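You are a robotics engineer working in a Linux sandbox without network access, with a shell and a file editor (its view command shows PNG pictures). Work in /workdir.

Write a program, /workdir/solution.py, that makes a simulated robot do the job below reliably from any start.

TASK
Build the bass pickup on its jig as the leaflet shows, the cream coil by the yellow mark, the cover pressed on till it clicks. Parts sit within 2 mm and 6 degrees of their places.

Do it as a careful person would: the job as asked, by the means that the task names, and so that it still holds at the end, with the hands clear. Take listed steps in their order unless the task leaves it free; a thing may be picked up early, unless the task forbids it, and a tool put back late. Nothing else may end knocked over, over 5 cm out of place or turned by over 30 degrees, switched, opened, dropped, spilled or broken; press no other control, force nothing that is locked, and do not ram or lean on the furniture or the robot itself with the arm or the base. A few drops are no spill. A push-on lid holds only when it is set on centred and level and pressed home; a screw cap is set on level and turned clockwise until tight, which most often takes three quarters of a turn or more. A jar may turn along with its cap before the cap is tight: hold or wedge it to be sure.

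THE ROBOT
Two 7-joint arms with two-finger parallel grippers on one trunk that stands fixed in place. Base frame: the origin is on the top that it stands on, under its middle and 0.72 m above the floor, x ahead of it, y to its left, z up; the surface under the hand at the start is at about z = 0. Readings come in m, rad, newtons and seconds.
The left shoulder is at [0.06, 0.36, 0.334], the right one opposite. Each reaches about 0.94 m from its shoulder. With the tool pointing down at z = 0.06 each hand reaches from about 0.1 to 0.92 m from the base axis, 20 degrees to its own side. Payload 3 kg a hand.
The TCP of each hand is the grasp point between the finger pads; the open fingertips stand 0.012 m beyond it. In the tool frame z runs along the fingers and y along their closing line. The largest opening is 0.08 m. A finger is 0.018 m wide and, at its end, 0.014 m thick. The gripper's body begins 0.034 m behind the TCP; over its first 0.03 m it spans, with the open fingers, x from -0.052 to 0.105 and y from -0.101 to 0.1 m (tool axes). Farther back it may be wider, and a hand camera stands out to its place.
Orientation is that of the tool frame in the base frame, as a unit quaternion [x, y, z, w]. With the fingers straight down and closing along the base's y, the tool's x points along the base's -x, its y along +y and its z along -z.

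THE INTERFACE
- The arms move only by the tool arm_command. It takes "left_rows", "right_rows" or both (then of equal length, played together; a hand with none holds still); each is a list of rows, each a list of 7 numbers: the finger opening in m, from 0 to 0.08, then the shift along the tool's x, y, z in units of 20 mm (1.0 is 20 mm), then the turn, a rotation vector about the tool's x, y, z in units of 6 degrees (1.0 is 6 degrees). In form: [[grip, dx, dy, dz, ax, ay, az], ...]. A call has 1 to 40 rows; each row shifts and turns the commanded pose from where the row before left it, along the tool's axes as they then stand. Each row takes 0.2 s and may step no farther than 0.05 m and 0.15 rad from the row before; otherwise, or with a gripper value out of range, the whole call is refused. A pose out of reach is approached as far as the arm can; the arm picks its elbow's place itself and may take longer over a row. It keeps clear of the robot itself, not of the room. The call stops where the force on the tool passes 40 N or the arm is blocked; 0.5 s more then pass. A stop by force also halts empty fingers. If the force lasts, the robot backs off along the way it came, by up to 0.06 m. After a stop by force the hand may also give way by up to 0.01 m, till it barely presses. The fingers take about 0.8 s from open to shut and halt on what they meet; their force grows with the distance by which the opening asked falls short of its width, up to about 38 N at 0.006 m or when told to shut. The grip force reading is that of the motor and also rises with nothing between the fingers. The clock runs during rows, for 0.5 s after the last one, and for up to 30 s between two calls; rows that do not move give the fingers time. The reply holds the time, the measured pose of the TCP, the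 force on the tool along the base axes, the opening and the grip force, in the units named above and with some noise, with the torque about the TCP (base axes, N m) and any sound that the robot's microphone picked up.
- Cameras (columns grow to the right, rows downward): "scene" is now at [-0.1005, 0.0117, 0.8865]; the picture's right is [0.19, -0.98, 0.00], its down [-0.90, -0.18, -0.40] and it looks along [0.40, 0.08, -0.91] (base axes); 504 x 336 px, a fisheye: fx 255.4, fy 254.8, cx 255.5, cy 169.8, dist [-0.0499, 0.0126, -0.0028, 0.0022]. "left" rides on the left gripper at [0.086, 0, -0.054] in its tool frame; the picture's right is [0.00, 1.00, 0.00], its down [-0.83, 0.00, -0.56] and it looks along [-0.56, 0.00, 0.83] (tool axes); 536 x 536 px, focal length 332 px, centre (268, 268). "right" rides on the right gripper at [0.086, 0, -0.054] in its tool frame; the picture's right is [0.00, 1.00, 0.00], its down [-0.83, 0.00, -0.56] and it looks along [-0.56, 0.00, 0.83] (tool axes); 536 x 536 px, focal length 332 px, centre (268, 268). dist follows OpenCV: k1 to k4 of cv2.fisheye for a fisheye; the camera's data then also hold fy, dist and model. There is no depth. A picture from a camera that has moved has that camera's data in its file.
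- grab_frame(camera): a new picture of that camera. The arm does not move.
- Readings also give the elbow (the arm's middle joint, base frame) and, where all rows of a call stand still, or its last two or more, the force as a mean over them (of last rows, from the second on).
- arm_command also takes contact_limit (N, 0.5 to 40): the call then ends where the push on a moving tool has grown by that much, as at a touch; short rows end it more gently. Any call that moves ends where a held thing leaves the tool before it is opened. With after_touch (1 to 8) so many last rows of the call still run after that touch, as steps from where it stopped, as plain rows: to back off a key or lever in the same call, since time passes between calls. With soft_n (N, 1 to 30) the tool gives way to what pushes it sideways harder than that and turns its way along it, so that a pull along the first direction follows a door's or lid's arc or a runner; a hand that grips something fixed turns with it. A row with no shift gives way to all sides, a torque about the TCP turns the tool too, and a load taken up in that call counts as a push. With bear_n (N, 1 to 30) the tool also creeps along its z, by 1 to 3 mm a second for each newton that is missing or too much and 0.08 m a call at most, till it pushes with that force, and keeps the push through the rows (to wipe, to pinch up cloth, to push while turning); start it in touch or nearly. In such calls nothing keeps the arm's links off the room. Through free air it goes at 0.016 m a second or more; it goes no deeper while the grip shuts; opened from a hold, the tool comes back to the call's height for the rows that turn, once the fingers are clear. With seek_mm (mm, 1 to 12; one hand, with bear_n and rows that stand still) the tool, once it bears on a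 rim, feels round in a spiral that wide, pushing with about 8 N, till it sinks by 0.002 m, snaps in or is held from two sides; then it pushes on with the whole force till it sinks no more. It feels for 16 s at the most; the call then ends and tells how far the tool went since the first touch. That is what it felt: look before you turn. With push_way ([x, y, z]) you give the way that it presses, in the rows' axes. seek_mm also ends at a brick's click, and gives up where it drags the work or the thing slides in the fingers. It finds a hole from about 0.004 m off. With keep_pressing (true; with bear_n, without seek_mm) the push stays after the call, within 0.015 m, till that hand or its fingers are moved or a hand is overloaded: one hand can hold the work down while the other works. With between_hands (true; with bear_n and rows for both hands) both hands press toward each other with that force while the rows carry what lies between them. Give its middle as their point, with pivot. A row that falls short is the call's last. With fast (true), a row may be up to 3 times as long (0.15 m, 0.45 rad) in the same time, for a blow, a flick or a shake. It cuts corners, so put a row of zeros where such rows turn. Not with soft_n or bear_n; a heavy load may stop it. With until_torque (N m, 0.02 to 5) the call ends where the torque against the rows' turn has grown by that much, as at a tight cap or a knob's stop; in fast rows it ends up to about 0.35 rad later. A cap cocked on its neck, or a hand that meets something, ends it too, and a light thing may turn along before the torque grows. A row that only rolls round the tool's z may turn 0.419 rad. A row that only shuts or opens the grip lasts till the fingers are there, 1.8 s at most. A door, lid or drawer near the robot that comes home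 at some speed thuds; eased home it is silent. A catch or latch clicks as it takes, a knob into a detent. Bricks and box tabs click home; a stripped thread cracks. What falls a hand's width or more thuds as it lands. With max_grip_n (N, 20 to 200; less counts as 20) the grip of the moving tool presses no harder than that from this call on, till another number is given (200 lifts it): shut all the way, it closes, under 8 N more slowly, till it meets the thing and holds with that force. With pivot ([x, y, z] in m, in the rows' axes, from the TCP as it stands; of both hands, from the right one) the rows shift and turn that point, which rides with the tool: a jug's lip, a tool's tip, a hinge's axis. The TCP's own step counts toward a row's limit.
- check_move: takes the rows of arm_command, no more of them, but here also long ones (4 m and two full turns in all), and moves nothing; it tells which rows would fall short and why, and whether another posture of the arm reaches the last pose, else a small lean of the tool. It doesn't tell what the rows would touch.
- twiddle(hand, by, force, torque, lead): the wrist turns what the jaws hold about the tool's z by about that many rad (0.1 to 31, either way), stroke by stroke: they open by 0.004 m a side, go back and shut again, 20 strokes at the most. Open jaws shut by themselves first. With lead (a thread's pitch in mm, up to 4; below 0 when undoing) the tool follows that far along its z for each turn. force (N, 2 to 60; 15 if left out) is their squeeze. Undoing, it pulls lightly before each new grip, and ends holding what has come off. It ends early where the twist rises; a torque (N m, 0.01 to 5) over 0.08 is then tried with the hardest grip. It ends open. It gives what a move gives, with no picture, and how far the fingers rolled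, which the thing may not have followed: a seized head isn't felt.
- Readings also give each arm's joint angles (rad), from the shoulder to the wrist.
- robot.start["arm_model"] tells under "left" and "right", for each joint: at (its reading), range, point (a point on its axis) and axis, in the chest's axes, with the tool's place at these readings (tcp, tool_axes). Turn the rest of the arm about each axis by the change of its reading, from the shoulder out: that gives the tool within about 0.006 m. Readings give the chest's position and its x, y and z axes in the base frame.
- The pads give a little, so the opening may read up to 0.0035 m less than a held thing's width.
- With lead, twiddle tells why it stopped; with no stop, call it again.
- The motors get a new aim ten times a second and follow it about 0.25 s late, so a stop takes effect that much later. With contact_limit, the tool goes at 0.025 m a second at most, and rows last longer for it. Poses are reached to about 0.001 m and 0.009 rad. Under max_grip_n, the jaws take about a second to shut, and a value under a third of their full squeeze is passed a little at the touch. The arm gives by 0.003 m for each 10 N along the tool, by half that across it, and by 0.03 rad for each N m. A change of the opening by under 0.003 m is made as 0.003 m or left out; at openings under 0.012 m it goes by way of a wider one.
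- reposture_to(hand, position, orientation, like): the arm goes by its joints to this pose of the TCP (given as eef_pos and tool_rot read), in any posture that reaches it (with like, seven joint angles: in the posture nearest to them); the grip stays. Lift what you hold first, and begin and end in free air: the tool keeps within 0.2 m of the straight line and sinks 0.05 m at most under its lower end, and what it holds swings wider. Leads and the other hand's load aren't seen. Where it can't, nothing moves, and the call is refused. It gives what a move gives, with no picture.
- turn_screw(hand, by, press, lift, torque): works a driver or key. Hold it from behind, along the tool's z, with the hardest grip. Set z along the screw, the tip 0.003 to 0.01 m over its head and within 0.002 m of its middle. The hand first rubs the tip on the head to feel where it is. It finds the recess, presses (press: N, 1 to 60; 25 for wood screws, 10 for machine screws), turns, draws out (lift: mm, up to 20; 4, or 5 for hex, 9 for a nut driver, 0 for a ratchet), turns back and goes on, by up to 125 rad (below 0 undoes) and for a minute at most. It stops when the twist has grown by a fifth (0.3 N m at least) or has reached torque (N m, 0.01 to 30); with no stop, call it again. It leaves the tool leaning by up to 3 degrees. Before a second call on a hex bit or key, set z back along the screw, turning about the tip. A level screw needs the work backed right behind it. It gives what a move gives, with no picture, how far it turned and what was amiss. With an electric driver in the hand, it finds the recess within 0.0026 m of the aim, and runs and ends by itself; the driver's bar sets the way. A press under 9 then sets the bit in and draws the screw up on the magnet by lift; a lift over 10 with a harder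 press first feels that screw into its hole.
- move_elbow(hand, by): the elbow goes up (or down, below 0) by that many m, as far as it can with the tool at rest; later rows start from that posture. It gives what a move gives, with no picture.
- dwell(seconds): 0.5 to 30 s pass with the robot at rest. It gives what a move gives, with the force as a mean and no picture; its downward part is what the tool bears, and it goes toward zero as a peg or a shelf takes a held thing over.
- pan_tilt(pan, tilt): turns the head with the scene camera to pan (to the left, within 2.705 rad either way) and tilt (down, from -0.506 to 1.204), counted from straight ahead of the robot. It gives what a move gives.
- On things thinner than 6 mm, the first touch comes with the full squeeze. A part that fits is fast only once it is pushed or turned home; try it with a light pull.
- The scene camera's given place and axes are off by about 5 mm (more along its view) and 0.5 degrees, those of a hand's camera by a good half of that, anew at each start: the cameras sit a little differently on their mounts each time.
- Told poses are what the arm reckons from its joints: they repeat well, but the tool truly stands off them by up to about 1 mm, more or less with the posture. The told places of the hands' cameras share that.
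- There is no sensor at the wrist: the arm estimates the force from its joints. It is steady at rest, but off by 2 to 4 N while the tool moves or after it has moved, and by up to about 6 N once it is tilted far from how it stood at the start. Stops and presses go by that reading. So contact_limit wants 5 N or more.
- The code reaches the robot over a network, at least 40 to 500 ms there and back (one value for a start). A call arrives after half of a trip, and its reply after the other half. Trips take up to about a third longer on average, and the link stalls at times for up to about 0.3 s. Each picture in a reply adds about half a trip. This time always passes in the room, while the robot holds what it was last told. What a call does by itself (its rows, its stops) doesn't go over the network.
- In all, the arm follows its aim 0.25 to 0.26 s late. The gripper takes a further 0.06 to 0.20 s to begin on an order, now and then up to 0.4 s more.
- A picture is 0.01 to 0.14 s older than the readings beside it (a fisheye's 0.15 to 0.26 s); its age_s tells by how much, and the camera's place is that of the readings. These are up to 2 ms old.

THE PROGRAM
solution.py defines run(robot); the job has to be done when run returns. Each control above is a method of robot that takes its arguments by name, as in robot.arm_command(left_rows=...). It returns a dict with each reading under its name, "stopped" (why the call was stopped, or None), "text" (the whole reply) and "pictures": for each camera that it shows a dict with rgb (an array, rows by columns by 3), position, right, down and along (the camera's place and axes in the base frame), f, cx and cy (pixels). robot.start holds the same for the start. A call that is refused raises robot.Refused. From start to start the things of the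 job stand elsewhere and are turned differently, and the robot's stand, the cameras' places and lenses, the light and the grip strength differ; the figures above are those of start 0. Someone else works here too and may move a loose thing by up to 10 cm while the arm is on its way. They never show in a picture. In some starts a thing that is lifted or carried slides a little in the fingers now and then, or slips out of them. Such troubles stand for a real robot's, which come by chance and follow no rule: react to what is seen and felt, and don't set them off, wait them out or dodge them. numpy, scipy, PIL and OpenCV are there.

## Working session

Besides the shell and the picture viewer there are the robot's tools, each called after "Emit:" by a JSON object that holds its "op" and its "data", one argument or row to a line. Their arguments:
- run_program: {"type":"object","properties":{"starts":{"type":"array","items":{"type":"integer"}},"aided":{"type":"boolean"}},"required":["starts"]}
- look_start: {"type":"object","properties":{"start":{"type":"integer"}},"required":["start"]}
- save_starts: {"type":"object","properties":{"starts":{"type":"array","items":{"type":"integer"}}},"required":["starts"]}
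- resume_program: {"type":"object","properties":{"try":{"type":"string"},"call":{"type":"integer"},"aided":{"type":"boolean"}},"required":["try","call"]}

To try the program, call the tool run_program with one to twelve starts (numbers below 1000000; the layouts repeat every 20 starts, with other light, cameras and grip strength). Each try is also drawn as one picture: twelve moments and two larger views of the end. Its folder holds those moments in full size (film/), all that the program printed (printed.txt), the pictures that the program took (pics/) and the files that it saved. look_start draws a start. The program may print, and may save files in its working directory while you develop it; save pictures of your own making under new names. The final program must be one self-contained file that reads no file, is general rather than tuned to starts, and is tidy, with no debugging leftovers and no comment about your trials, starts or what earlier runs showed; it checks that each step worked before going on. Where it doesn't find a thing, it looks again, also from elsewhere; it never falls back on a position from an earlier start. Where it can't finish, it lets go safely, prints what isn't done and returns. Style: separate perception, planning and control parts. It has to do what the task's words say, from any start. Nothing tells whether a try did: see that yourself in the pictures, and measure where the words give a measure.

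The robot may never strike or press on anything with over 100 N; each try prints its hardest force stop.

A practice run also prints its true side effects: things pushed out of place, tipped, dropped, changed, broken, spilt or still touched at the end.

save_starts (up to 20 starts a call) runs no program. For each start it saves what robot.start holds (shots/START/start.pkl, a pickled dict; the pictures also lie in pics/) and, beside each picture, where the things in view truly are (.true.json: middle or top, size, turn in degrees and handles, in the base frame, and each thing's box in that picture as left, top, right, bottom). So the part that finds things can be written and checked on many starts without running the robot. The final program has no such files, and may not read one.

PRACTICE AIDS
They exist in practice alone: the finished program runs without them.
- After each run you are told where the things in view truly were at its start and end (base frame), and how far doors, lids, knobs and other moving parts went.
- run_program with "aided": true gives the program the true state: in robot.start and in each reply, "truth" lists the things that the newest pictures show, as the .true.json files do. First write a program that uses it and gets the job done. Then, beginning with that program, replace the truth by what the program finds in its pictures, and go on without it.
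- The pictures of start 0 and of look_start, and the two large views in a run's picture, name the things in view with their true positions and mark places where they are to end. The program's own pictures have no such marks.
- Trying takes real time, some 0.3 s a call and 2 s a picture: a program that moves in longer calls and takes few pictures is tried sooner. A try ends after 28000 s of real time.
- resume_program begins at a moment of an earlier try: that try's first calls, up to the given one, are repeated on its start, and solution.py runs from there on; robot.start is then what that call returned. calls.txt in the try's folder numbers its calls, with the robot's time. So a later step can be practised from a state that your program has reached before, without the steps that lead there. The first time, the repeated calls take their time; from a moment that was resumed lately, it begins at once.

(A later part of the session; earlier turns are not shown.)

```bash
cd /workdir && cat src/h_task.py
```

```text
# ======================================================================== control: the job

PARKED = np.array([0.44, -0.2, -1.45, 2.5, 0.0, 0.4, 0.0])
ALOFT = 0.17
ATTEMPTS = 10


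class Job:
    """Builds the pickup. One arm works at a time while the other stays parked beside the table."""

    def __init__(self, robot):
        self.robot = robot
        self.left, self.right = Arm(robot, "left"), Arm(robot, "right")
        self.arm = self.left
        self.bench = Bench([self.left.kinematics.shoulder, self.right.kinematics.shoulder])
        self.jig_seen_by = {}
        self.grasp = None

    @property
    def other(self):
        return self.right if self.arm is self.left else self.left

    # ---------------------------------------------------------------- getting about

    @property
    def cruise(self):
        """The height at which the hand, with what it may hold, passes over all things."""
        tops = [corners_of(part_box)[:, 2].max() for part_box in boxes_of(self.bench.things())]
        return max(CRUISE, max(tops) + 0.04)

    def rise(self):
        arm, climb = self.arm, self.cruise - self.arm.aim[2, 3]
        if climb > 0.006:
            clear = [raised(arm.aim, min(climb, 0.03) * share) for share in (1 / 3, 1)]
            arm.move(*clear, hover(self.bench, arm.kinematics, clear[-1], self.cruise), stride=0.021)

    def untwist(self):
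        """Unwinds the shoulder, which turns of the hand can wind up, where there is room for that."""
        arm, here = self.arm, self.arm.aim
        for high in (at_least(here, ALOFT), at_least(here, ALOFT + 0.07)):
            plain = arm.kinematics.posture(high)
            if plain is None or abs(arm.joints[2]) < abs(plain[2]) + 0.9:
                return
            if room_to_swing(self.bench, arm.kinematics, arm.joints, plain, arm.held):
                with contextlib.suppress(OutOfReach):
                    arm.reposture(high, plain)
                    arm.move(here)
                return

    @property
    def home(self):
        """A pose over the middle of the table, where the arm has room to change its posture."""
        inward = self.arm.kinematics.inward
        return tool_down([*HUB + [-0.02, 0.03 * inward], ALOFT], 70 * inward)

    def swing_home(self):
        """Gets the arm out of a dead end by its joints, as soon as it is high enough for that."""
        arm = self.arm
        for height in (ALOFT, ALOFT + 0.05, ALOFT + 0.1):
            home = at_height(self.home, height)
            arm.follow([at_least(arm.aim, height)], stride=0.02)
            if room_to_swing(self.bench, arm.kinematics, arm.joints, arm.kinematics.posture(home), arm.held):
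                arm.reposture(home)
                return

    def travel(self, goal, *onward):
        """Takes the plainest free way that the arm can follow, and tells whether there is any free way."""
        arm, route = self.arm, None
        self.rise()
        self.untwist()
        for route in routes(self.bench, arm.kinematics, arm.aim, at_least(goal, self.cruise)):
            if arm.can_follow([*route, goal, *onward]):
                *legs, last = (route[first:first + 20] for first in range(0, len(route), 20))
                for leg in (*legs, [*last, last[-1], goal]):
                    arm.move(*leg)
                    self.untwist()
                return True
        if route:
            raise OutOfReach(f"the {arm.side} arm is in a dead end")
        return False

    def reach(self, goal, *onward):
        """Goes to a pose by a way over the things, provided that the onward poses are in reach from there."""
        with contextlib.suppress(OutOfReach):
            return self.travel(goal, *onward)
        with contextlib.suppress(OutOfReach):
            if mismatch(self.arm.aim, self.home) > 5 * MM:
                self.swing_home()
                return self.travel(goal, *onward)
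        return False

    def go(self, goal):
        if not self.reach(goal):
            raise Setback(f"the {self.arm.side} arm found no way")

    @staticmethod
    def gateway(arm):
        """Two poses on an arm's way in from the side."""
        inward = arm.kinematics.inward
        return tool_down([0.385, -0.36 * inward, 0.12], 0), tool_down([0.29, -0.125 * inward, 0.12], 50 * inward)

    def park(self, arm):
        arm.reposture(arm.kinematics.forward(PARKED)[0], PARKED)
        arm.parked = True

    def straighten(self):
        """Brings the arm home, in its plain posture."""
        self.go(self.home)
        self.arm.reposture(self.home)

    def leave(self, arm):
        for pose in reversed(self.gateway(arm)):
            arm.reposture(pose)
        self.park(arm)

    def enter(self, arm):
        for pose in self.gateway(arm):
            arm.reposture(pose)
        arm.parked = False

    def use(self, arm):
        """Makes an arm the working one."""
        if arm is not self.arm:
            self.straighten()
            self.leave(self.arm)
            self.arm = arm
            if arm.parked:
                self.enter(arm)
        own = self.jig_seen_by.get(arm)
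        if own is not None and mismatch(own, self.bench.jig.pose) < 3 * MM:
            self.bench.jig.pose = own
        else:
            self.measure_jig()

    # ---------------------------------------------------------------- looking

    def look_at_jig(self, view=None):
        """A view without the parts that hide the jig."""
        view, held = view or self.arm.look(), self.arm.held
        hiding = self.bench.fitted + ([Thing(held.part, view.tool @ held.pose)] if held else [])
        return view.without([part_box for thing in hiding for part_box in thing.boxes])

    def look_over(self, middle, half):
        """Takes views of an area until it is well covered."""
        arm, views = self.arm, []
        if not arm.held:
            arm.opening = WIDE_OPEN
        while len(views) < 6 and any(map(self.reach, itertools.islice(
                viewpoints(self.bench, arm.kinematics, arm.camera.mount, middle, half, views), 12))):
            views.append(arm.look())
            yield views[-1]

    def find_jig(self, place):
        for middle in (place, *tiles_around(place)):
            for view in itertools.chain([self.arm.look()], self.look_over(middle, TILE)):
                jig = find_part([view], JIG, middle, TILE, [], [])
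                if jig:
                    return jig
        raise Setback("the jig is nowhere to be seen")

    def measure_jig(self):
        """Measures the jig from several sides. The first time, that also calibrates the hand's camera."""
        arm, bench, camera = self.arm, self.bench, self.arm.camera
        sides = [(-50, 8), (0, 18), (0, 0)] if camera.calibrated else [(-90, 0), (0, 18), (90, 0), (0, 0)]
        for _ in range(4):
            views = [self.look_at_jig() for side in sides if self.reach(facing_jig(bench, arm.kinematics, *side))]
            if len(views) < 2:
                raise Setback(f"the jig is out of the {arm.side} arm's reach")
            if camera.calibrated:
                pose = match(views, JIG, bench.jig.pose, LEVEL_SLACK).pose
            else:
                pose = calibrate(camera, views, bench.jig.pose)
            if min(agreement([view], JIG.edges, pose) for view in views) > 0.3:
                if not camera.calibrated:
                    camera.grey, camera.calibrated = tint_at(views, carry(pose, JIG_GREY)), True
                self.jig_seen_by[arm] = bench.jig.pose = pose
                return
            if not camera.calibrated:
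                camera.correction = np.eye(4)
            bench.jig = self.find_jig(bench.jig.place)
        raise Setback("the jig could not be measured")

    def jig_in_place(self, view):
        """Whether a view shows the jig where it is believed to be. A slight creep is followed."""
        believed = self.bench.jig.pose
        seen = match([self.look_at_jig(view)], JIG, believed, leeway(1, 1, 0, 0, 0, 0.7))
        if seen.score < 0.2 or mismatch(believed, seen.pose) > 1.3 * MM:
            return False
        self.jig_seen_by[self.arm] = self.bench.jig.pose = believed @ nudge(0.3 * step_of(inverse(believed) @ seen.pose))
        return True

    def survey(self, middle, half=TILE):
        """Takes stock of an area, with a closer look at doubtful finds."""
        if abs(middle[1]) > 0.1:
            self.use(self.right if middle[1] > 0 else self.left)
        self.bench.take_stock(list(self.look_over(middle, half)), middle, half)
        for thing in self.bench.doubtful(margin=0.15):
            self.bench.take_stock(list(self.look_over(thing.place, SPOT)), thing.place, SPOT)
        for thing in self.bench.doubtful(margin=-0.05):
            self.bench.loose.remove(thing)

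    def locate(self, part):
        """The loose things of a kind; those on the jig, if any are in the way there.
        If none is known, it looks where one was last and then farther afield."""
        bench = self.bench
        place = bench.last_seen.setdefault(part, bench.jig.place)
        for middle, half in [(place, NEARBY), *((middle, TILE) for middle in tiles_around(place))]:
            if not bench.of(part):
                with contextlib.suppress(Setback):
                    self.survey(middle, half)
        if not bench.of(part):
            raise Impasse(f"no {part.name} is to be seen anywhere")
        return [thing for thing in bench.of(part) if np.linalg.norm(thing.place - bench.jig.place) < 0.06] or bench.of(part)

    # ---------------------------------------------------------------- taking and passing

    def approach(self, things, step, aside=False):
        """Brings the arm that has the best grasp over one of the things, and gives that grasp or None."""
        def best_cost(arm):
            best = next(grasps(self.bench, arm.kinematics, things, step, aside), None)
            return best.cost + 2 * (arm is not self.arm) if best else np.inf

        costs = {arm: best_cost(arm) for arm in (self.left, self.right)}
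        for arm in sorted((arm for arm in costs if costs[arm] < np.inf), key=costs.get):
            self.use(arm)
            self.rise()
            for grasp in itertools.islice(grasps(self.bench, arm.kinematics, things, step, aside), 30):
                arm.opening = grasp.opening
                above = hover(self.bench, arm.kinematics, grasp.tool(0.03), max(CRUISE, grasp.tool(0.07)[2, 3]))
                if self.reach(above, *map(grasp.tool, (0.03, 0.015, 0))):
                    return grasp
        return None

    def miss(self, thing, tool, why):
        """Notes a try for a thing that came to nothing, and takes a fresh look at the place."""
        self.bench.misses.append((thing.place, tool))
        self.bench.forget(thing)
        self.rise()
        self.survey(thing.place, NEARBY)
        raise Setback(f"the {thing.part.name} {why}")

    def close_in(self, grasp):
        """Goes down to a thing, with two looks at it on the way."""
        arm, thing, views = self.arm, grasp.thing, []
        for back in (0.03, 0.0):
            views.append(arm.look())
            seen = second_look(views, thing)
            if seen:
                thing.pose = seen.pose
            elif not self.bench.misses_at(thing):
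                self.miss(thing, grasp.tool(), "is not where it was")
            if grasp.clearance(self.bench.obstacles(thing), grasp.opening) < -MM:
                raise Setback(f"the {thing.part.name} needs another grasp")
            if arm.feel(grasp.tool(back), stride=0.005 if back else 0.003) > 2.5 * MM:
                self.miss(thing, grasp.tool(), "has something in the fingers' way")

    def drag(self, grasp):
        """Draws a thing into the open with the fingertips on its top, and gives it as it should lie then."""
        arm, thing = self.arm, grasp.thing
        end = drawn_out(self.bench, arm.kinematics, grasp, self.bench.obstacles(thing))
        if end is None:
            self.miss(thing, grasp.tool(), "has no room to slide")
        arm.follow([arm.aim] * 4 + [end], stride=0.002, bear_n=5.0, push_way=(-arm.aim[2, :3]).tolist())
        arm.aim = arm.pose
        self.bench.forget(thing)
        self.rise()
        return Thing(thing.part, end @ inverse(grasp.tool()) @ thing.pose)

    def take(self, grasp):
        """Grips the thing that is between the fingers and lifts it."""
        arm, thing = self.arm, grasp.thing
        arm.grip(0.0)
        excess = arm.gap - grasp.width
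        if not -3.5 * MM < excess < (1.5 if thing.part in POLES else 6) * MM:
            arm.grip(max(grasp.opening, arm.gap + 4 * MM))
            self.miss(thing, grasp.tool(), "did not come between the fingers")
        if excess > 0.5 * MM:
            grasp.onward = TO_TABLE
        held = inverse(arm.pose) @ thing.pose
        arm.held, self.grasp = Thing(thing.part, held if grasp.onward == TO_TABLE else squared(held)), grasp
        self.bench.forget(thing)
        self.rise()

    def lay_down(self):
        """Puts what the hand holds on a free spot of the table. A part that stands on its side is tipped flat."""
        arm, held = self.arm, self.arm.held
        for spot in itertools.islice(free_spots(self.bench, arm.kinematics, held, self.grasp.pitch), 20):
            if self.reach(raised(spot, 0.045), spot):
                arm.feel(raised(spot, -MM), stride=0.003)
                arm.aim = arm.pose
                laid = Thing(held.part, arm.pose @ held.pose)
                arm.grip(arm.gap + (4 if held.on_side else 12) * MM)
                self.bench.last_seen[held.part] = laid.place
                if held.on_side:
                    arm.move(shift(*-0.022 * unit(laid.pose[:2, 2]), 2 * MM) @ arm.aim, stride=0.002)
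                self.rise()
                return laid
        raise Setback("there is no free spot on the table")

    def hand_over(self, step):
        """Passes a part to the other hand, which gets it the right way up."""
        giver, taker = self.arm, self.other
        self.straighten()
        try:
            giver.reposture(meeting(giver.kinematics, step.part))
            self.enter(taker)
            grasp = taking_over(giver.pose, giver.held, self.grasp.pitch, step)
            taker.opening, thing, views = grasp.width + 0.0145, grasp.thing, []
            for back in (0.045, 0.018):
                taker.move(*glide(taker.kinematics, taker.aim, grasp.tool(back)))
                views.append(taker.look())
            thing.pose = match(views, step.part, thing.pose, leeway(1.5, 1.5, 1.5, 0, 0, 0)).pose
            giver.move(giver.aim)
            if taker.feel(grasp.tool(), stride=0.002) > 3 * MM:
                raise Setback("the hands did not meet")
            taker.grip(0.0)
            if not -3.5 * MM < taker.gap - grasp.width < MM:
                taker.grip(grasp.width + 0.0145)
                raise Setback("the other hand got no hold")
            giver.grip(grasp.width + 0.0105)
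            taker.held, self.grasp = Thing(step.part, squared(inverse(taker.pose) @ thing.pose)), grasp
        finally:
            self.part_hands(*((giver, taker) if taker.held else (taker, giver)))

    def part_hands(self, leaving, staying):
        """After a meeting of the hands, parks one arm and sets the other one upright."""
        if not leaving.parked:
            leaving.move(leaving.aim @ shift(z=-0.04), stride=0.02)
            leaving.move(*glide(leaving.kinematics, leaving.aim, self.gateway(leaving)[1]))
            self.leave(leaving)
        self.arm = staying
        staying.move(*glide(staying.kinematics, staying.aim, tool_down(staying.aim[:3, 3], heading_of(staying.aim))))
        self.use(staying)

    def make_room(self, things):
        """Approaches the nearest other part, to take it away from things that the hands can't get at."""
        def nearness(other):
            return min(separation(other.boxes, thing.boxes).min() for thing in things)

        steps = {step.part: step for step in leaflet()}
        neighbours = [other for other in self.bench.of(*steps) if other not in things and nearness(other) < 0.06]
        for other in sorted(neighbours, key=nearness):
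            grasp = self.approach([other], steps[other.part], aside=True)
            if grasp:
                return grasp
        return None

    def fetch(self, step):
        """Gets a step's part into the working hand, ready for the jig. It may have to be laid elsewhere first."""
        for _ in range(5):
            things = self.locate(step.part)
            grasp = self.approach(things, step) or self.approach(things, step, aside=True) or self.make_room(things)
            if not grasp:
                self.miss(things[0], self.arm.aim, "lies where the hands can't get at it")
            self.close_in(grasp)
            if grasp.onward == ALONG_TABLE:
                self.survey((self.drag(grasp).place + grasp.thing.place) / 2, SPOT)
                continue
            self.take(grasp)
            if grasp.onward == TO_OTHER_HAND:
                self.hand_over(step)
            if grasp.onward != TO_TABLE:
                return
            self.survey(self.lay_down().place, SPOT)
        raise Setback(f"the {step.part.name} won't come to hand")

    # ---------------------------------------------------------------- building

    def seat_pose(self, step):
        """The tool pose for letting go, and the pose above it in which the part clears the pins."""
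        arm = self.arm
        goal = letting_go(self.bench, arm.kinematics, step, arm.held.pose, self.bench.obstacles())
        if goal is None:
            raise Setback(f"the {step.part.name} can't go on the jig as it is held")
        return goal, raised(goal, PIN_TIPS + 0.01 - lowest(goal @ arm.held.boxes))

    def insert(self, step):
        """Lines the held part up by sight, lowers it by touch and lets it go."""
        arm = self.arm
        for attempt in range(4):
            self.go(self.seat_pose(step)[1])
            view = arm.look()
            arm.held = in_hand(view, arm.held)
            if not self.jig_in_place(view):
                self.measure_jig()
                self.go(self.seat_pose(step)[1])
            goal, above = self.seat_pose(step)
            arm.move(above)
            deepest, highest = goal[2, 3] - 1.2 * MM, goal[2, 3] + (1.2 if step.part is BAR else 2.5) * MM
            arm.feel(at_height(goal, deepest), stride=0.002)
            if arm.pose[2, 3] > highest and (attempt or step.part in POLES):
                arm.follow([arm.aim] * 3, bear_n=TOUCH, seek_mm=3)
                arm.aim = arm.pose
                arm.feel(at_height(arm.aim, deepest), stride=0.002)
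            if arm.pose[2, 3] < highest + 0.2 * MM * attempt:
                astray = (inverse(goal) @ arm.aim)[0, 3] if step.part is BAR else 0.0
                arm.move(at_height(arm.aim @ shift(-astray), arm.pose[2, 3] + 0.7 * MM))
                arm.let_go(step.release, sway=4 * MM if step.part is BAR else 0.0)
                self.rise()
                return
        raise Setback(f"the {step.part.name} won't go down to its seat")

    def inspect(self, step):
        """A step's part as it shows at its seat, posed in the seat's frame, or None."""
        arm, views = self.arm, []
        self.rise()
        arm.opening = WIDE_OPEN
        for side in [(0, 0)] if step.part in POLES else [(0, 0), (-60, 0)]:
            self.go(facing_jig(self.bench, arm.kinematics, *side))
            views.append(arm.look())
        if not self.jig_in_place(views[0]):
            self.measure_jig()
            views = [arm.look()]
        seat = self.bench.jig.pose @ step.seat
        seen = on_seat(views, step.part, seat)
        if seen and np.linalg.norm(seen.place - seat[:2, 3]) < 3 * MM:
            return Thing(step.part, inverse(seat) @ seen.pose, seen.score)
        return None

    def over_part(self, step, along=0.0):
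        """The tool pose with the fingertips on top of a seated part."""
        top = self.bench.jig.pose @ step.seat @ shift(along, 0, step.part.top + FINGERTIP)
        return tool_down(top[:3, 3], heading_of(facing_jig(self.bench, self.arm.kinematics, 0, 0)))

    def seated(self, step, in_doubt):
        """Whether a step's part sits in its place. In doubt, or if it stands proud, it is nudged down and its height is felt."""
        seen = self.inspect(step)
        if seen and not in_doubt and seen.score > 0.45 and -3 * MM < seen.pose[2, 3] < 1.5 * MM and angle(seen.pose, np.eye(4)) < 4:
            return True
        for _ in range(2):
            if not seen:
                break
            top = self.over_part(step, np.copysign(20 * MM, seen.place[0]) if step.part is BAR else -0.1 * step.seat[0, 3])
            self.arm.grip(0.0)
            self.go(raised(top, 0.035))
            self.arm.feel(raised(top, -3 * MM), stride=MM)
            down = -2 * MM < self.arm.pose[2, 3] - top[2, 3] < 1.5 * MM
            seen = self.inspect(step)
            if seen and down:
                return True
        return False

    def fit(self, step):
        """Carries out one step of the leaflet, starting over after every setback."""
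        released = None
        for attempt in range(ATTEMPTS):
            try:
                if self.arm.held:
                    released = self.lay_down()
                if released:
                    self.bench.last_seen[released.part] = released.place
                    self.survey(released.place, NEARBY)
                    released = None
                if attempt and not self.bench.accounted_for(step) and self.seated(step, in_doubt=True):
                    return
                self.fetch(step)
                self.insert(step)
                released = Thing(step.part, self.bench.jig.pose @ step.seat)
                if self.seated(step, in_doubt=step.part is BAR):
                    return
                raise Setback(f"the {step.part.name} is not on its seat")
            except Setback as setback:
                print(f"Setback: {setback}.")
                if isinstance(setback, Slipped):
                    released = setback.thing
        raise Impasse(f"the {step.part.name} could not be fitted")

    def press_cover(self, step):
        """Presses on the cover, to both sides of the pole pieces, ever harder until it clicks."""
        arm = self.arm
        for along in (0.0, -0.019, 0.019):
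            top = self.over_part(step, along)
            arm.opening = 0.036
            self.go(raised(top, 0.012))
            arm.feel(raised(top, -MM), stride=MM)
            while "snap" not in arm.text and arm.force[2] < 33 and arm.aim[2, 3] > top[2, 3] - 0.014:
                arm.follow([raised(arm.aim, -MM)] * 3)
            if "snap" in arm.text:
                return
        raise Setback("the cover did not click")

    def begin(self):
        """Parks the right arm, finds the jig and takes stock on both sides of it."""
        self.right.move(shift(y=-0.1) @ self.right.aim)
        self.park(self.right)
        self.left.move(shift(-0.08, 0.06) @ self.left.aim)
        self.left.reposture(tool_down([*HUB + [-0.01, 0.05], 0.24], 0, 15))
        self.bench.jig = self.find_jig(HUB)
        self.bench.backdrop = backdrop(self.bench.jig.place)
        self.measure_jig()
        for side in (-1, 1):
            with contextlib.suppress(Setback):
                self.survey(self.bench.jig.place + [0, 0.24 * side])

    def build(self, steps):
        self.begin()
        for step in steps:
            self.fit(step)
            if step.part is COVER:
                self.press_cover(step)
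            self.bench.tick_off(step)

    def finish(self):
        """Leaves the hands empty and clear of the work."""
        arm = self.arm
        if arm.held:
            with contextlib.suppress(Setback):
                self.lay_down()
        if arm.held:
            arm.feel(at_height(arm.aim, FINGERTIP), stride=0.003)
            arm.let_go(arm.gap + 0.01)
        arm.move(at_least(arm.aim, ALOFT), stride=0.02)


def run(robot):
    job, steps = Job(robot), leaflet()
    for stage in (lambda: job.build(steps), job.finish):
        try:
            stage()
        except (Setback, Impasse, robot.Refused) as trouble:
            print(f"Stopped: {trouble}.")
    missing = [step.part.name for step in steps if step not in job.bench.done]
    print("Not done: " + ", ".join(missing) + "." if missing else "The pickup is built.")
```

```bash
cd /workdir && cat src/f_planning.py
```

```text
# ======================================================================== planning: the leaflet and the bench

@dataclass(eq=False)
class Step:
    """One part of the leaflet. tips: the fingertips' height on the part; floor: how low they may go on the jig;
    release: the opening that lets the part go."""
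    part: Part
    seat: np.ndarray
    tips: float
    floor: float
    release: float


def leaflet():
    lines = [(PLATE, (0, 0, 20), 0.5, 20.3, 56), (BAR, (0, 0, 22), 2, 22.3, 14.3),
             (CREAM, (0, -12, 28), 2, 28.5, 31), (RED, (0, 12, 28), 5, 42, 31)]
    lines += [(part, (x, y, 33), 1.5, 45, 16) for part, y in ((SILVER, -12), (GOLD, 12)) for x in BORES]
    lines += [(COVER, (0, 0, 21), 8, 21, 64)]
    return [Step(part, shift(*np.array(seat) * MM), *np.array(lengths) * MM) for part, seat, *lengths in lines]


DEPTH = 0.215


def backdrop(place):
    """The room beyond the parts, which the hands leave to the leaflets and the microphone."""
    stands = shift(DEPTH) @ turn("y", 24) @ box((0, 100), (-250, 620), (-20, 300))
    return shift(*place) @ np.array([stands, box((165, 215), (-220, -160), (220, 600))])


class Bench:
    """What is known of the things on the table."""

    def __init__(self, shoulders):
        self.shoulders = np.array(shoulders)[:, :2]
        self.jig, self.loose, self.done = None, [], []
        self.backdrop = backdrop(HUB - [0.06, 0])
        self.last_seen, self.misses = {}, []

    @property
    def fitted(self):
        return [Thing(step.part, self.jig.pose @ step.seat) for step in self.done]

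    @property
    def supports(self):
        return [self.jig, *self.fitted, *self.of(*BOARDS)] if self.jig else []

    def of(self, *parts):
        return [thing for thing in self.loose if thing.part in parts]

    def things(self, apart_from=None):
        return self.supports + [thing for thing in self.loose if thing.part not in BOARDS and thing is not apart_from]

    def obstacles(self, apart_from=None):
        return np.concatenate([self.backdrop, boxes_of(self.things(apart_from))])

    def forget(self, thing):
        self.loose.remove(thing)
        self.last_seen[thing.part] = thing.place

    def tick_off(self, step):
        self.done.append(step)
        self._keep_best([step.part], [])

    def accounted_for(self, step):
        """Whether every part of a step's kind that is still to be fitted is known to be away from the step's seat."""
        return sum(distance(thing.pose, self.jig.pose @ step.seat) > 6 * MM for thing in self.of(step.part)) == self.wanted(step.part)

    def doubtful(self, margin):
        return [thing for thing in self.of(*FLAT_PARTS) if thing.part in self.last_seen and thing.score < LOOKS[thing.part].agreement + margin]

    def misses_at(self, thing):
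        return sum(np.linalg.norm(place - thing.place) < 4 * MM for place, _ in self.misses)

    def take_stock(self, views, middle, half):
        """Brings what is known of an area up to date."""
        def inside(thing):
            return np.all(np.abs(thing.place - middle) < half)

        if not views:
            return
        beyond = np.array([max(middle[0] + half[0] - self.jig.place[0] - DEPTH, 0), 0])
        middle, half = middle - beyond / 2, half - beyond / 2
        self.loose = [thing for thing in self.loose if thing.part in BOARDS or not inside(thing)]
        for part in BOARDS + FLAT_PARTS:
            if part in BOARDS or self.wanted(part):
                supports = [thing for thing in self.supports if thing.part is not part]
                others = [thing for thing in self.loose if thing.part not in (part, *BOARDS, *POLES)]
                found = find_part(views, part, middle, half, supports, others, part in self.last_seen and not self.of(part))
                for old in self.of(part):
                    if found and inside(old):
                        old.score = min(old.score, agreement(views, part.edges, old.pose, 1.5) + 0.25)
                self._keep_best([part], [found] if found else [])
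        self._keep_best(POLES, find_poles(views, middle, half, [thing for thing in self.things() if thing not in self.of(*POLES)]))

    def wanted(self, part):
        return (len(BORES) if part in POLES else 1) - sum(step.part is part for step in self.done)

    def _keep_best(self, parts, found):
        fitted = [thing for thing in self.fitted if thing.part in parts]
        sightings = distinct(thing for thing in self.of(*parts) + found if self.misses_at(thing) < 4
                             and all(distance(thing.pose, other.pose) > 12 * MM for other in fitted))
        self.loose = [thing for thing in self.loose if thing.part not in parts]
        for part in parts:
            self.loose += [thing for thing in sightings if thing.part is part][:self.wanted(part)]


# ======================================================================== planning: ways and viewpoints

CRUISE = 0.095
AMPLE = 0.022
HUB = np.array([0.30, 0.0])
TILE, NEARBY, SPOT = np.array([(0.16, 0.17), (0.12, 0.13), (0.06, 0.06)])
WRIST = np.array([0, 0, -0.21])
HAND_RIM = np.array(patch((-15, 15), range(-96, 97, 24), -40) + patch((0,), (-100, 100), -40) + patch((-20, 20), range(-95, 96, 19), -80)
                    + patch((-52, 80, 105), (-21, 0, 21), -50)) * MM


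def elbow_room(bench, kinematics, tool):
    """By how much the hand keeps off the arms' columns and the wrist stays within its arm's range."""
    rim = np.linalg.norm(carry(tool, HAND_RIM)[:, None, :2] - bench.shoulders, axis=-1).min()
    wrist = carry(tool, WRIST)[:2]
    stretch = np.linalg.norm(wrist - kinematics.shoulder[:2])
    return min(rim - 0.095, np.linalg.norm(wrist - bench.shoulders, axis=-1).min() - 0.15, stretch - 0.28, 0.8 - stretch)


def hand_fits(bench, kinematics, tool, obstacles):
    return elbow_room(bench, kinematics, tool) > 0 and separation(tool @ HAND, obstacles).min() > 2 * MM


def glide(kinematics, start, end):
    """Poses from start to end, about a row apart, that turn the way that the wrist can."""
    first, last = (np.r_[pose[:3, 3], kinematics.heading(pose),
                         step_of(inverse(tool_down(pose[:3, 3], heading_of(pose))) @ pose)] for pose in (start, end))
    change = last - first
    count = int(np.ceil(max(np.linalg.norm(change[:3]) / 0.039, np.hypot(change[3], np.degrees(np.linalg.norm(change[4:]))) / 7.7, 1)))
    return [tool_down(state[:3], state[3]) @ nudge(state[4:]) for state in np.linspace(first, last, count + 1)[1:]]


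def routes(bench, kinematics, start, end):
    """Free ways between two poses above the things, the plainest first."""
    def placed(pose, x, y):
        return shift(x - pose[0, 3], y - pose[1, 3]) @ at_height(pose, max(start[2, 3], end[2, 3]))

    obstacles = bench.obstacles()
    allowance = min(elbow_room(bench, kinematics, start), elbow_room(bench, kinematics, end), AMPLE / 2) - MM
    by_hub = [placed(start, *HUB), placed(end, *HUB)]
    by_lane = [placed(start, HUB[0], start[1, 3]), *by_hub, placed(end, HUB[0], end[1, 3])]
    for stops in ([], [placed(end, *start[:2, 3])], [placed(start, *end[:2, 3])], by_hub, by_lane[:-1], by_lane[1:], by_lane):
        route = [pose for a, b in zip([start, *stops], [*stops, end]) for pose in glide(kinematics, a, b)]
        if (min(elbow_room(bench, kinematics, pose) for pose in route) > allowance
                and separation(np.concatenate([pose @ HAND for pose in route]), obstacles).min() > 0):
            yield route


def room_to_swing(bench, kinematics, start, end, held):
    """Whether wrist, hand and load keep well clear of all things while the joints go from one posture to another."""
    carried, swept = np.array([*HAND, *fingers(0.05), *(held.boxes if held else [])]), []
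    for tool, points, _ in map(kinematics.forward, np.linspace(start, end, 9)[1:]):
        swept += [*tool @ carried, shift(*points[5]) @ block(120, 120, -60, 60)]
    return separation(np.array(swept), bench.obstacles()).min() > 0.024


def tiles_around(place):
    """Middles of areas that together cover the table, the nearest first."""
    middles = [HUB + [x, y] for x in (-0.14, 0.1) for y in (-0.5, -0.25, 0, 0.25, 0.5)]
    return sorted(middles, key=lambda middle: np.linalg.norm(middle - place))


def in_sight(eye, points):
    """Which points a hand camera sees well: near, from above and clear of the fingers."""
    x, y, z = carry(inverse(eye), points).T
    span = np.linalg.norm(points - eye[:3, 3], axis=1)
    return (np.abs(x) < 0.74 * z) & (y > -0.74 * z) & (y < np.where(np.abs(x) < 0.3 * z, 0.6, 0.3) * z) & (span < 0.31)


def viewpoints(bench, kinematics, mount, middle, half, views):
    """Tool poses that would add to what the views show of an area, the most telling first."""
    points = Grid(middle, half, 0.02).places.reshape(-1, 2) + 0.01
    points = points[np.linalg.norm(points[:, None] - bench.shoulders, axis=-1).min(1) > 0.12]
    points = np.c_[points, np.full(len(points), 0.015)]
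    counts = sum((in_sight(view.pose, points) for view in views), np.zeros(len(points), int))
    worth = np.array([1, 0.8, 0.5, 0.15, 0])[np.minimum(counts, 4)] / len(points)
    offers, obstacles = [], bench.obstacles()
    for x, y, heading in itertools.product(np.arange(-0.2, 0.21, 0.04), np.arange(-0.24, 0.25, 0.04), range(0, 360, 45)):
        tool = tool_down([*middle + [x, y], min(0.085 + 0.6 * half[0], 0.165)], heading, 12)
        eye = tool @ mount
        if elbow_room(bench, kinematics, tool) > 0.036 and all(distance(eye, view.pose) > 0.07 for view in views):
            ease = 1 - 0.05 * kinematics.awkwardness(tool) - np.linalg.norm(eye[:2, 3] - middle)
            offers.append((worth @ in_sight(eye, points) * ease, tool))
    for gain, tool in sorted(offers, key=lambda offer: -offer[0]):
        if gain > 0.05 and separation(tool @ HAND, obstacles).min() > 0.015 and kinematics.posture(tool) is not None:
            yield tool


def facing_jig(bench, kinematics, swing, pitch):
    """A tool pose for a close look at the jig, swung from the line of its length."""
    heading = 90 * kinematics.inward + wrap(yaw_of(bench.jig.pose) - 90, 180) + swing * kinematics.inward
    tool = tool_down(np.zeros(3), heading, pitch)
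    return shift(*np.r_[bench.jig.place, JIG.height] - carry(tool, [0.02, 0, 0.081])) @ tool


# ======================================================================== planning: grasps and places

TO_JIG, TO_OTHER_HAND, TO_TABLE, ALONG_TABLE = "to the jig", "to the other hand", "to the table", "along the table"


@dataclass
class Grasp:
    """A way to take a thing. basis: the frame on the thing along whose z the hand comes; hold: the tool's pose in it."""
    thing: Thing
    basis: np.ndarray
    hold: np.ndarray
    pitch: float
    width: float
    onward: str
    cost: float
    slant: float = 0.0
    opening: float = 0.0

    def tool(self, back=0.0):
        return self.thing.pose @ self.basis @ raised(self.hold, back)

    def clearance(self, obstacles, opening, margin=0.0):
        """How far the fingers, widened by a margin, keep from the obstacles as they come down and close."""
        swept = np.diag([1 + margin / 0.012, 1, 1, 1]) @ np.concatenate([fingers(self.width), fingers(opening + 2 * margin)])
        return min(separation(self.tool(back) @ swept, obstacles).min() for back in (0, 0.015))


def pinch(heading, along, tips, pitch):
    """A tool pose whose pads meet a part that far along the heading, their lowest corner at the height tips."""
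    sine, cosine = np.sin(np.radians(pitch)), np.cos(np.radians(pitch))
    return turn("z", heading) @ tool_down([along + 8 * MM * sine, 0, tips + FINGERTIP * cosine + 9 * MM * abs(sine)], 0, pitch)


def flat_grasps(thing, tips):
    """Across the width, or across the height of a part that lies on its side.
    A part that is rolled, or held by its very end, has to be laid down and taken anew."""
    part, roll = thing.part, np.degrees(np.arctan2(*(thing.pose @ thing.stance)[2, 1:3]))
    width, height = part.width, part.height
    if thing.on_side:
        width, height, tips = height, width, width - 5 * MM
    shares = [0] * int(abs(roll) < 12) + [0.5, 1] * int(abs(roll) > 5)
    for share, heading, along, pitch, lift in itertools.product(shares, (0, 180), range(-45, 46, 9), range(-24, 25, 8), (0, 2, 4, 7)):
        overhang = abs(along) * MM - part.length / 2
        if overhang < 2.5 * MM and tips + lift * MM < height - 3.9 * MM:
            basis = thing.stance @ shift(z=height / 2) @ turn("x", -share * roll) @ shift(z=-height / 2)
            onward = TO_TABLE if share or thing.on_side or overhang > -7.5 * MM else TO_OTHER_HAND if thing.upturned else TO_JIG
            cost = 3 * (onward == TO_TABLE) + 4 * share + (along / 17) ** 2 + abs(pitch) / 6 + lift / 2
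            yield Grasp(thing, basis, pinch(heading, along * MM, tips + lift * MM, pitch), pitch, width, onward, cost)


def drags(thing):
    """With the shut fingertips on the middle of a flat part's top, to draw it to where the hand has more room."""
    body = thing.boxes[0]
    basis = inverse(thing.pose) @ shift(*body[:3, 3] + UP * np.abs(body[2, 1:3]).sum())
    for heading, pitch in itertools.product(range(0, 360, 15), (-20, 0, 20, 35)):
        hold = tool_down(np.zeros(3), heading, pitch) @ shift(9 * MM * np.sign(pitch), 0, -FINGERTIP)
        yield Grasp(thing, basis, hold, pitch, 0.0, ALONG_TABLE, 10 + abs(pitch) / 10)


def standing_grasps(thing, tips):
    for heading, along, pitch in itertools.product(range(0, 360, 15), (-4, 0, 4), (-24, -12, 0, 12, 24)):
        yield Grasp(thing, np.eye(4), pinch(heading, along * MM, tips, pitch), pitch, thing.part.width, TO_JIG,
                    abs(along) / 3 + abs(pitch) / 6)


def lying_grasps(thing):
    """By one end, for the other hand to take the other end; failing that, anyhow, to lay it down elsewhere."""
    across, lengthwise = thing.part.width, thing.part.height
    ways = [(0, -10, across, across, TO_OTHER_HAND, 3)]
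    ways += [(0, along, across, across, TO_TABLE, 9) for along in (-10, 0, 10)]
    ways += [(way * skew, along, across, across + 0.33 * MM * skew, TO_TABLE, 9 + (skew / 18) ** 2 + abs(along) / 3)
             for way in (-1, 1) for skew in (20, 26, 32) for along in (-3, 0, 3)]
    ways += [(90 + skew, along, lengthwise + abs(skew) / 18 * MM, lengthwise + abs(skew) / 9 * MM, TO_TABLE,
              9 + abs(skew) / 6 + (along / 5) ** 2) for skew in range(-18, 19, 9) for along in (-8, -5, 0, 5, 8)]
    lifts = (0, 2, 3) if thing.pose[2, 3] > 2 * JIG.height else (0,)
    for (skew, along, width, span, onward, cost), heading, pitch, lift in itertools.product(ways, (0, 180), range(-24, 29, 4), lifts):
        if (abs(pitch) <= 8 or onward == TO_TABLE) and not (lift and (pitch or onward != TO_TABLE)):
            yield Grasp(thing, turn("y", -90), pinch(heading + skew, along * MM, (lift - 3.7) * MM, pitch), pitch, width, onward,
                        cost + abs(pitch) / 6 + 2 * lift, span - width)


def squared(held):
    """A pose in the tool frame as the closing fingers leave it: centred and flat on the pads."""
    return shift(held[0, 3], 0, held[2, 3]) @ turn("y", np.degrees(np.arctan2(held[0, 2], held[2, 2])))


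def lowest(boxes):
    return min(corners_of(part_box)[:, 2].min() for part_box in boxes)


def hover(bench, kinematics, tool, height):
    """A pose over a tool pose; where room is tight, it is drawn to the side that has more."""
    lack = np.clip(AMPLE - elbow_room(bench, kinematics, tool), 0, AMPLE)
    options = [shift(*lack * turn("z", way)[:2, 0]) @ at_least(tool, height) for way in range(0, 360, 20)]
    return max(options, key=lambda pose: elbow_room(bench, kinematics, pose))


def letting_go(bench, kinematics, step, held, obstacles):
    """The tool pose that brings a held part as near to its seat as the fingers can go, or None."""
    options = [bench.jig.pose @ step.seat @ turn("z", way) @ inverse(held) for way in (0, 180)]
    for tool in sorted(options, key=kinematics.awkwardness):
        tool = raised(tool, max(step.floor - lowest(tool @ FINGER), 0))
        if (hand_fits(bench, kinematics, tool, obstacles) and separation(tool @ fingers(step.release), obstacles).min() > -0.7 * MM
                and kinematics.posture(tool) is not None):
            return tool
    return None


def drawn_out(bench, kinematics, grasp, obstacles):
    """The tool pose at the end of a drag that gains the hand most room over the thing, or None."""
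    thing = grasp.thing

    def motion(way, length, twist, share=1.0):
        return shift(*thing.place + share * length * turn("z", way)[:2, 0]) @ turn("z", share * twist) @ shift(*-thing.place)

    def worth(drag):
        tools = [motion(*drag) @ tool_down([*thing.place, 0.02], yaw_of(thing.pose) + way) for way in (0, 180)]
        room = max(min(elbow_room(bench, kinematics, tool), separation(tool @ HAND, bench.backdrop).min()) for tool in tools)
        return min(room, 0.03) - 0.1 * drag[1] - 0.1 * MM * abs(drag[2])

    for drag in sorted(itertools.product(range(0, 360, 30), (0.025, 0.05, 0.075), (-35, 0, 35)), key=worth, reverse=True):
        if worth(drag) < worth((0, 0, 0)) + 0.01:
            return None
        if all(separation(raised(moved, 3 * MM) @ thing.boxes, obstacles).min() > 0 and hand_fits(bench, kinematics, moved @ grasp.tool(), obstacles)
               for moved in (motion(*drag, share) for share in (1, 0.7, 0.4))):
            return motion(*drag) @ grasp.tool()
    return None


def leads_on(bench, kinematics, grasp, step, obstacles):
    """Whether there is room for what is to follow a grasp."""
    if grasp.onward == TO_JIG:
        return letting_go(bench, kinematics, step, squared(inverse(grasp.tool()) @ grasp.thing.pose), obstacles) is not None
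    return grasp.onward != ALONG_TABLE or drawn_out(bench, kinematics, grasp, obstacles) is not None


def grasps(bench, kinematics, things, step, aside=False):
    """The grasps that an arm has room for on any of the things, the best first."""
    offers = []
    for thing in things:
        ways = (lying_grasps(thing) if thing.lying else standing_grasps(thing, step.tips) if thing.part in POLES
                else [*flat_grasps(thing, step.tips), *drags(thing)])
        for grasp in ways:
            tool = grasp.tool()
            room = elbow_room(bench, kinematics, tool)
            if room > 0:
                missed = sum(distance(tool, other) < 6 * MM and angle(tool, other) < 25 for _, other in bench.misses)
                cost = grasp.cost + kinematics.awkwardness(tool) + 15 * max(1 - room / AMPLE, 0) ** 2 + 3 * missed + bench.misses_at(thing)
                offers += [(cost + extra, margin * MM, grasp) for margin, extra in ((5, 0), (3, 1), (1.5, 3), (0.3, 6))]
    obstacles = {thing: bench.obstacles(thing) for thing in things}
    for cost, margin, grasp in sorted(offers, key=lambda offer: offer[0]):
        if grasp.opening:
            continue
        opening = grasp.width + grasp.slant + 2 * MM + (2.4 * margin if grasp.width else 0.0)
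        tool, near = grasp.tool(), obstacles[grasp.thing]
        if (grasp.clearance(near, opening, margin) > 0
                and all(hand_fits(bench, kinematics, pose, near) for pose in (tool, grasp.tool(0.03)))):
            grasp.opening, grasp.cost, grasp.onward = opening, cost, TO_TABLE if aside and grasp.width else grasp.onward
            if kinematics.posture(tool) is not None and leads_on(bench, kinematics, grasp, step, near):
                yield grasp


def free_spots(bench, kinematics, held, pitch):
    """Tool poses that lay a held thing on the bare table, the roomiest first.
    A part on its side is best leant toward its underside, to the brink of tipping."""
    obstacles, offers = bench.obstacles(), []
    leans = (0, -27 * np.sign(held.pose[1, 2])) if held.on_side else (0,)
    for x, y, swing, lean in itertools.product(np.arange(-0.16, 0.13, 0.02), np.arange(-0.18, 0.19, 0.03), (90, 0), leans):
        tool = tool_down([*HUB + [x, y], 0], swing * kinematics.inward) @ turn("x", lean) @ turn("y", pitch)
        tool = raised(tool, -min(lowest(tool @ held.boxes), lowest(tool @ fingers(held.part.height))))
        room = separation(tool @ np.concatenate([held.boxes, fingers(held.part.width + 0.02)]), obstacles[:-1]).min()
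        if room > 4 * MM and hand_fits(bench, kinematics, tool, obstacles):
            ease = min(room, 0.03) + min(elbow_room(bench, kinematics, tool), 0.03) - 0.05 * np.hypot(x, y)
            offers.append((-abs(lean), -ease, tool))
    return (tool for *_, tool in sorted(offers, key=lambda offer: offer[:2]) if kinematics.posture(tool) is not None)


def meeting(kinematics, part):
    """Where a hand offers a part: the hands meet at a right angle over a pole piece, and head-on over a flat part."""
    ahead, height, pitch = (0.0, 0.125, -45) if part in POLES else (0.03, 0.195, -90)
    return tool_down([*HUB + [ahead, 0], height], 90 * kinematics.inward, pitch)


def taking_over(giver, held, pitch, step):
    """The grasp of the other hand on a part that is offered: on a pole piece's free end, or beside the giver's fingers."""
    if step.part in POLES:
        facing, along, tips = -90, 0.0, 2.5 * MM
    else:
        facing, along, tips = 0, held.place[0] - np.copysign(max(abs(held.place[0]), 0.025), held.place[0]), step.tips
    thing = Thing(step.part, giver @ shift(*held.pose[:3, 3]) @ turn("y", facing - pitch) @ turn("z", 180))
    return Grasp(thing, np.eye(4), pinch(0, along, tips, -pitch), -pitch, step.part.width, TO_JIG, 0)
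```

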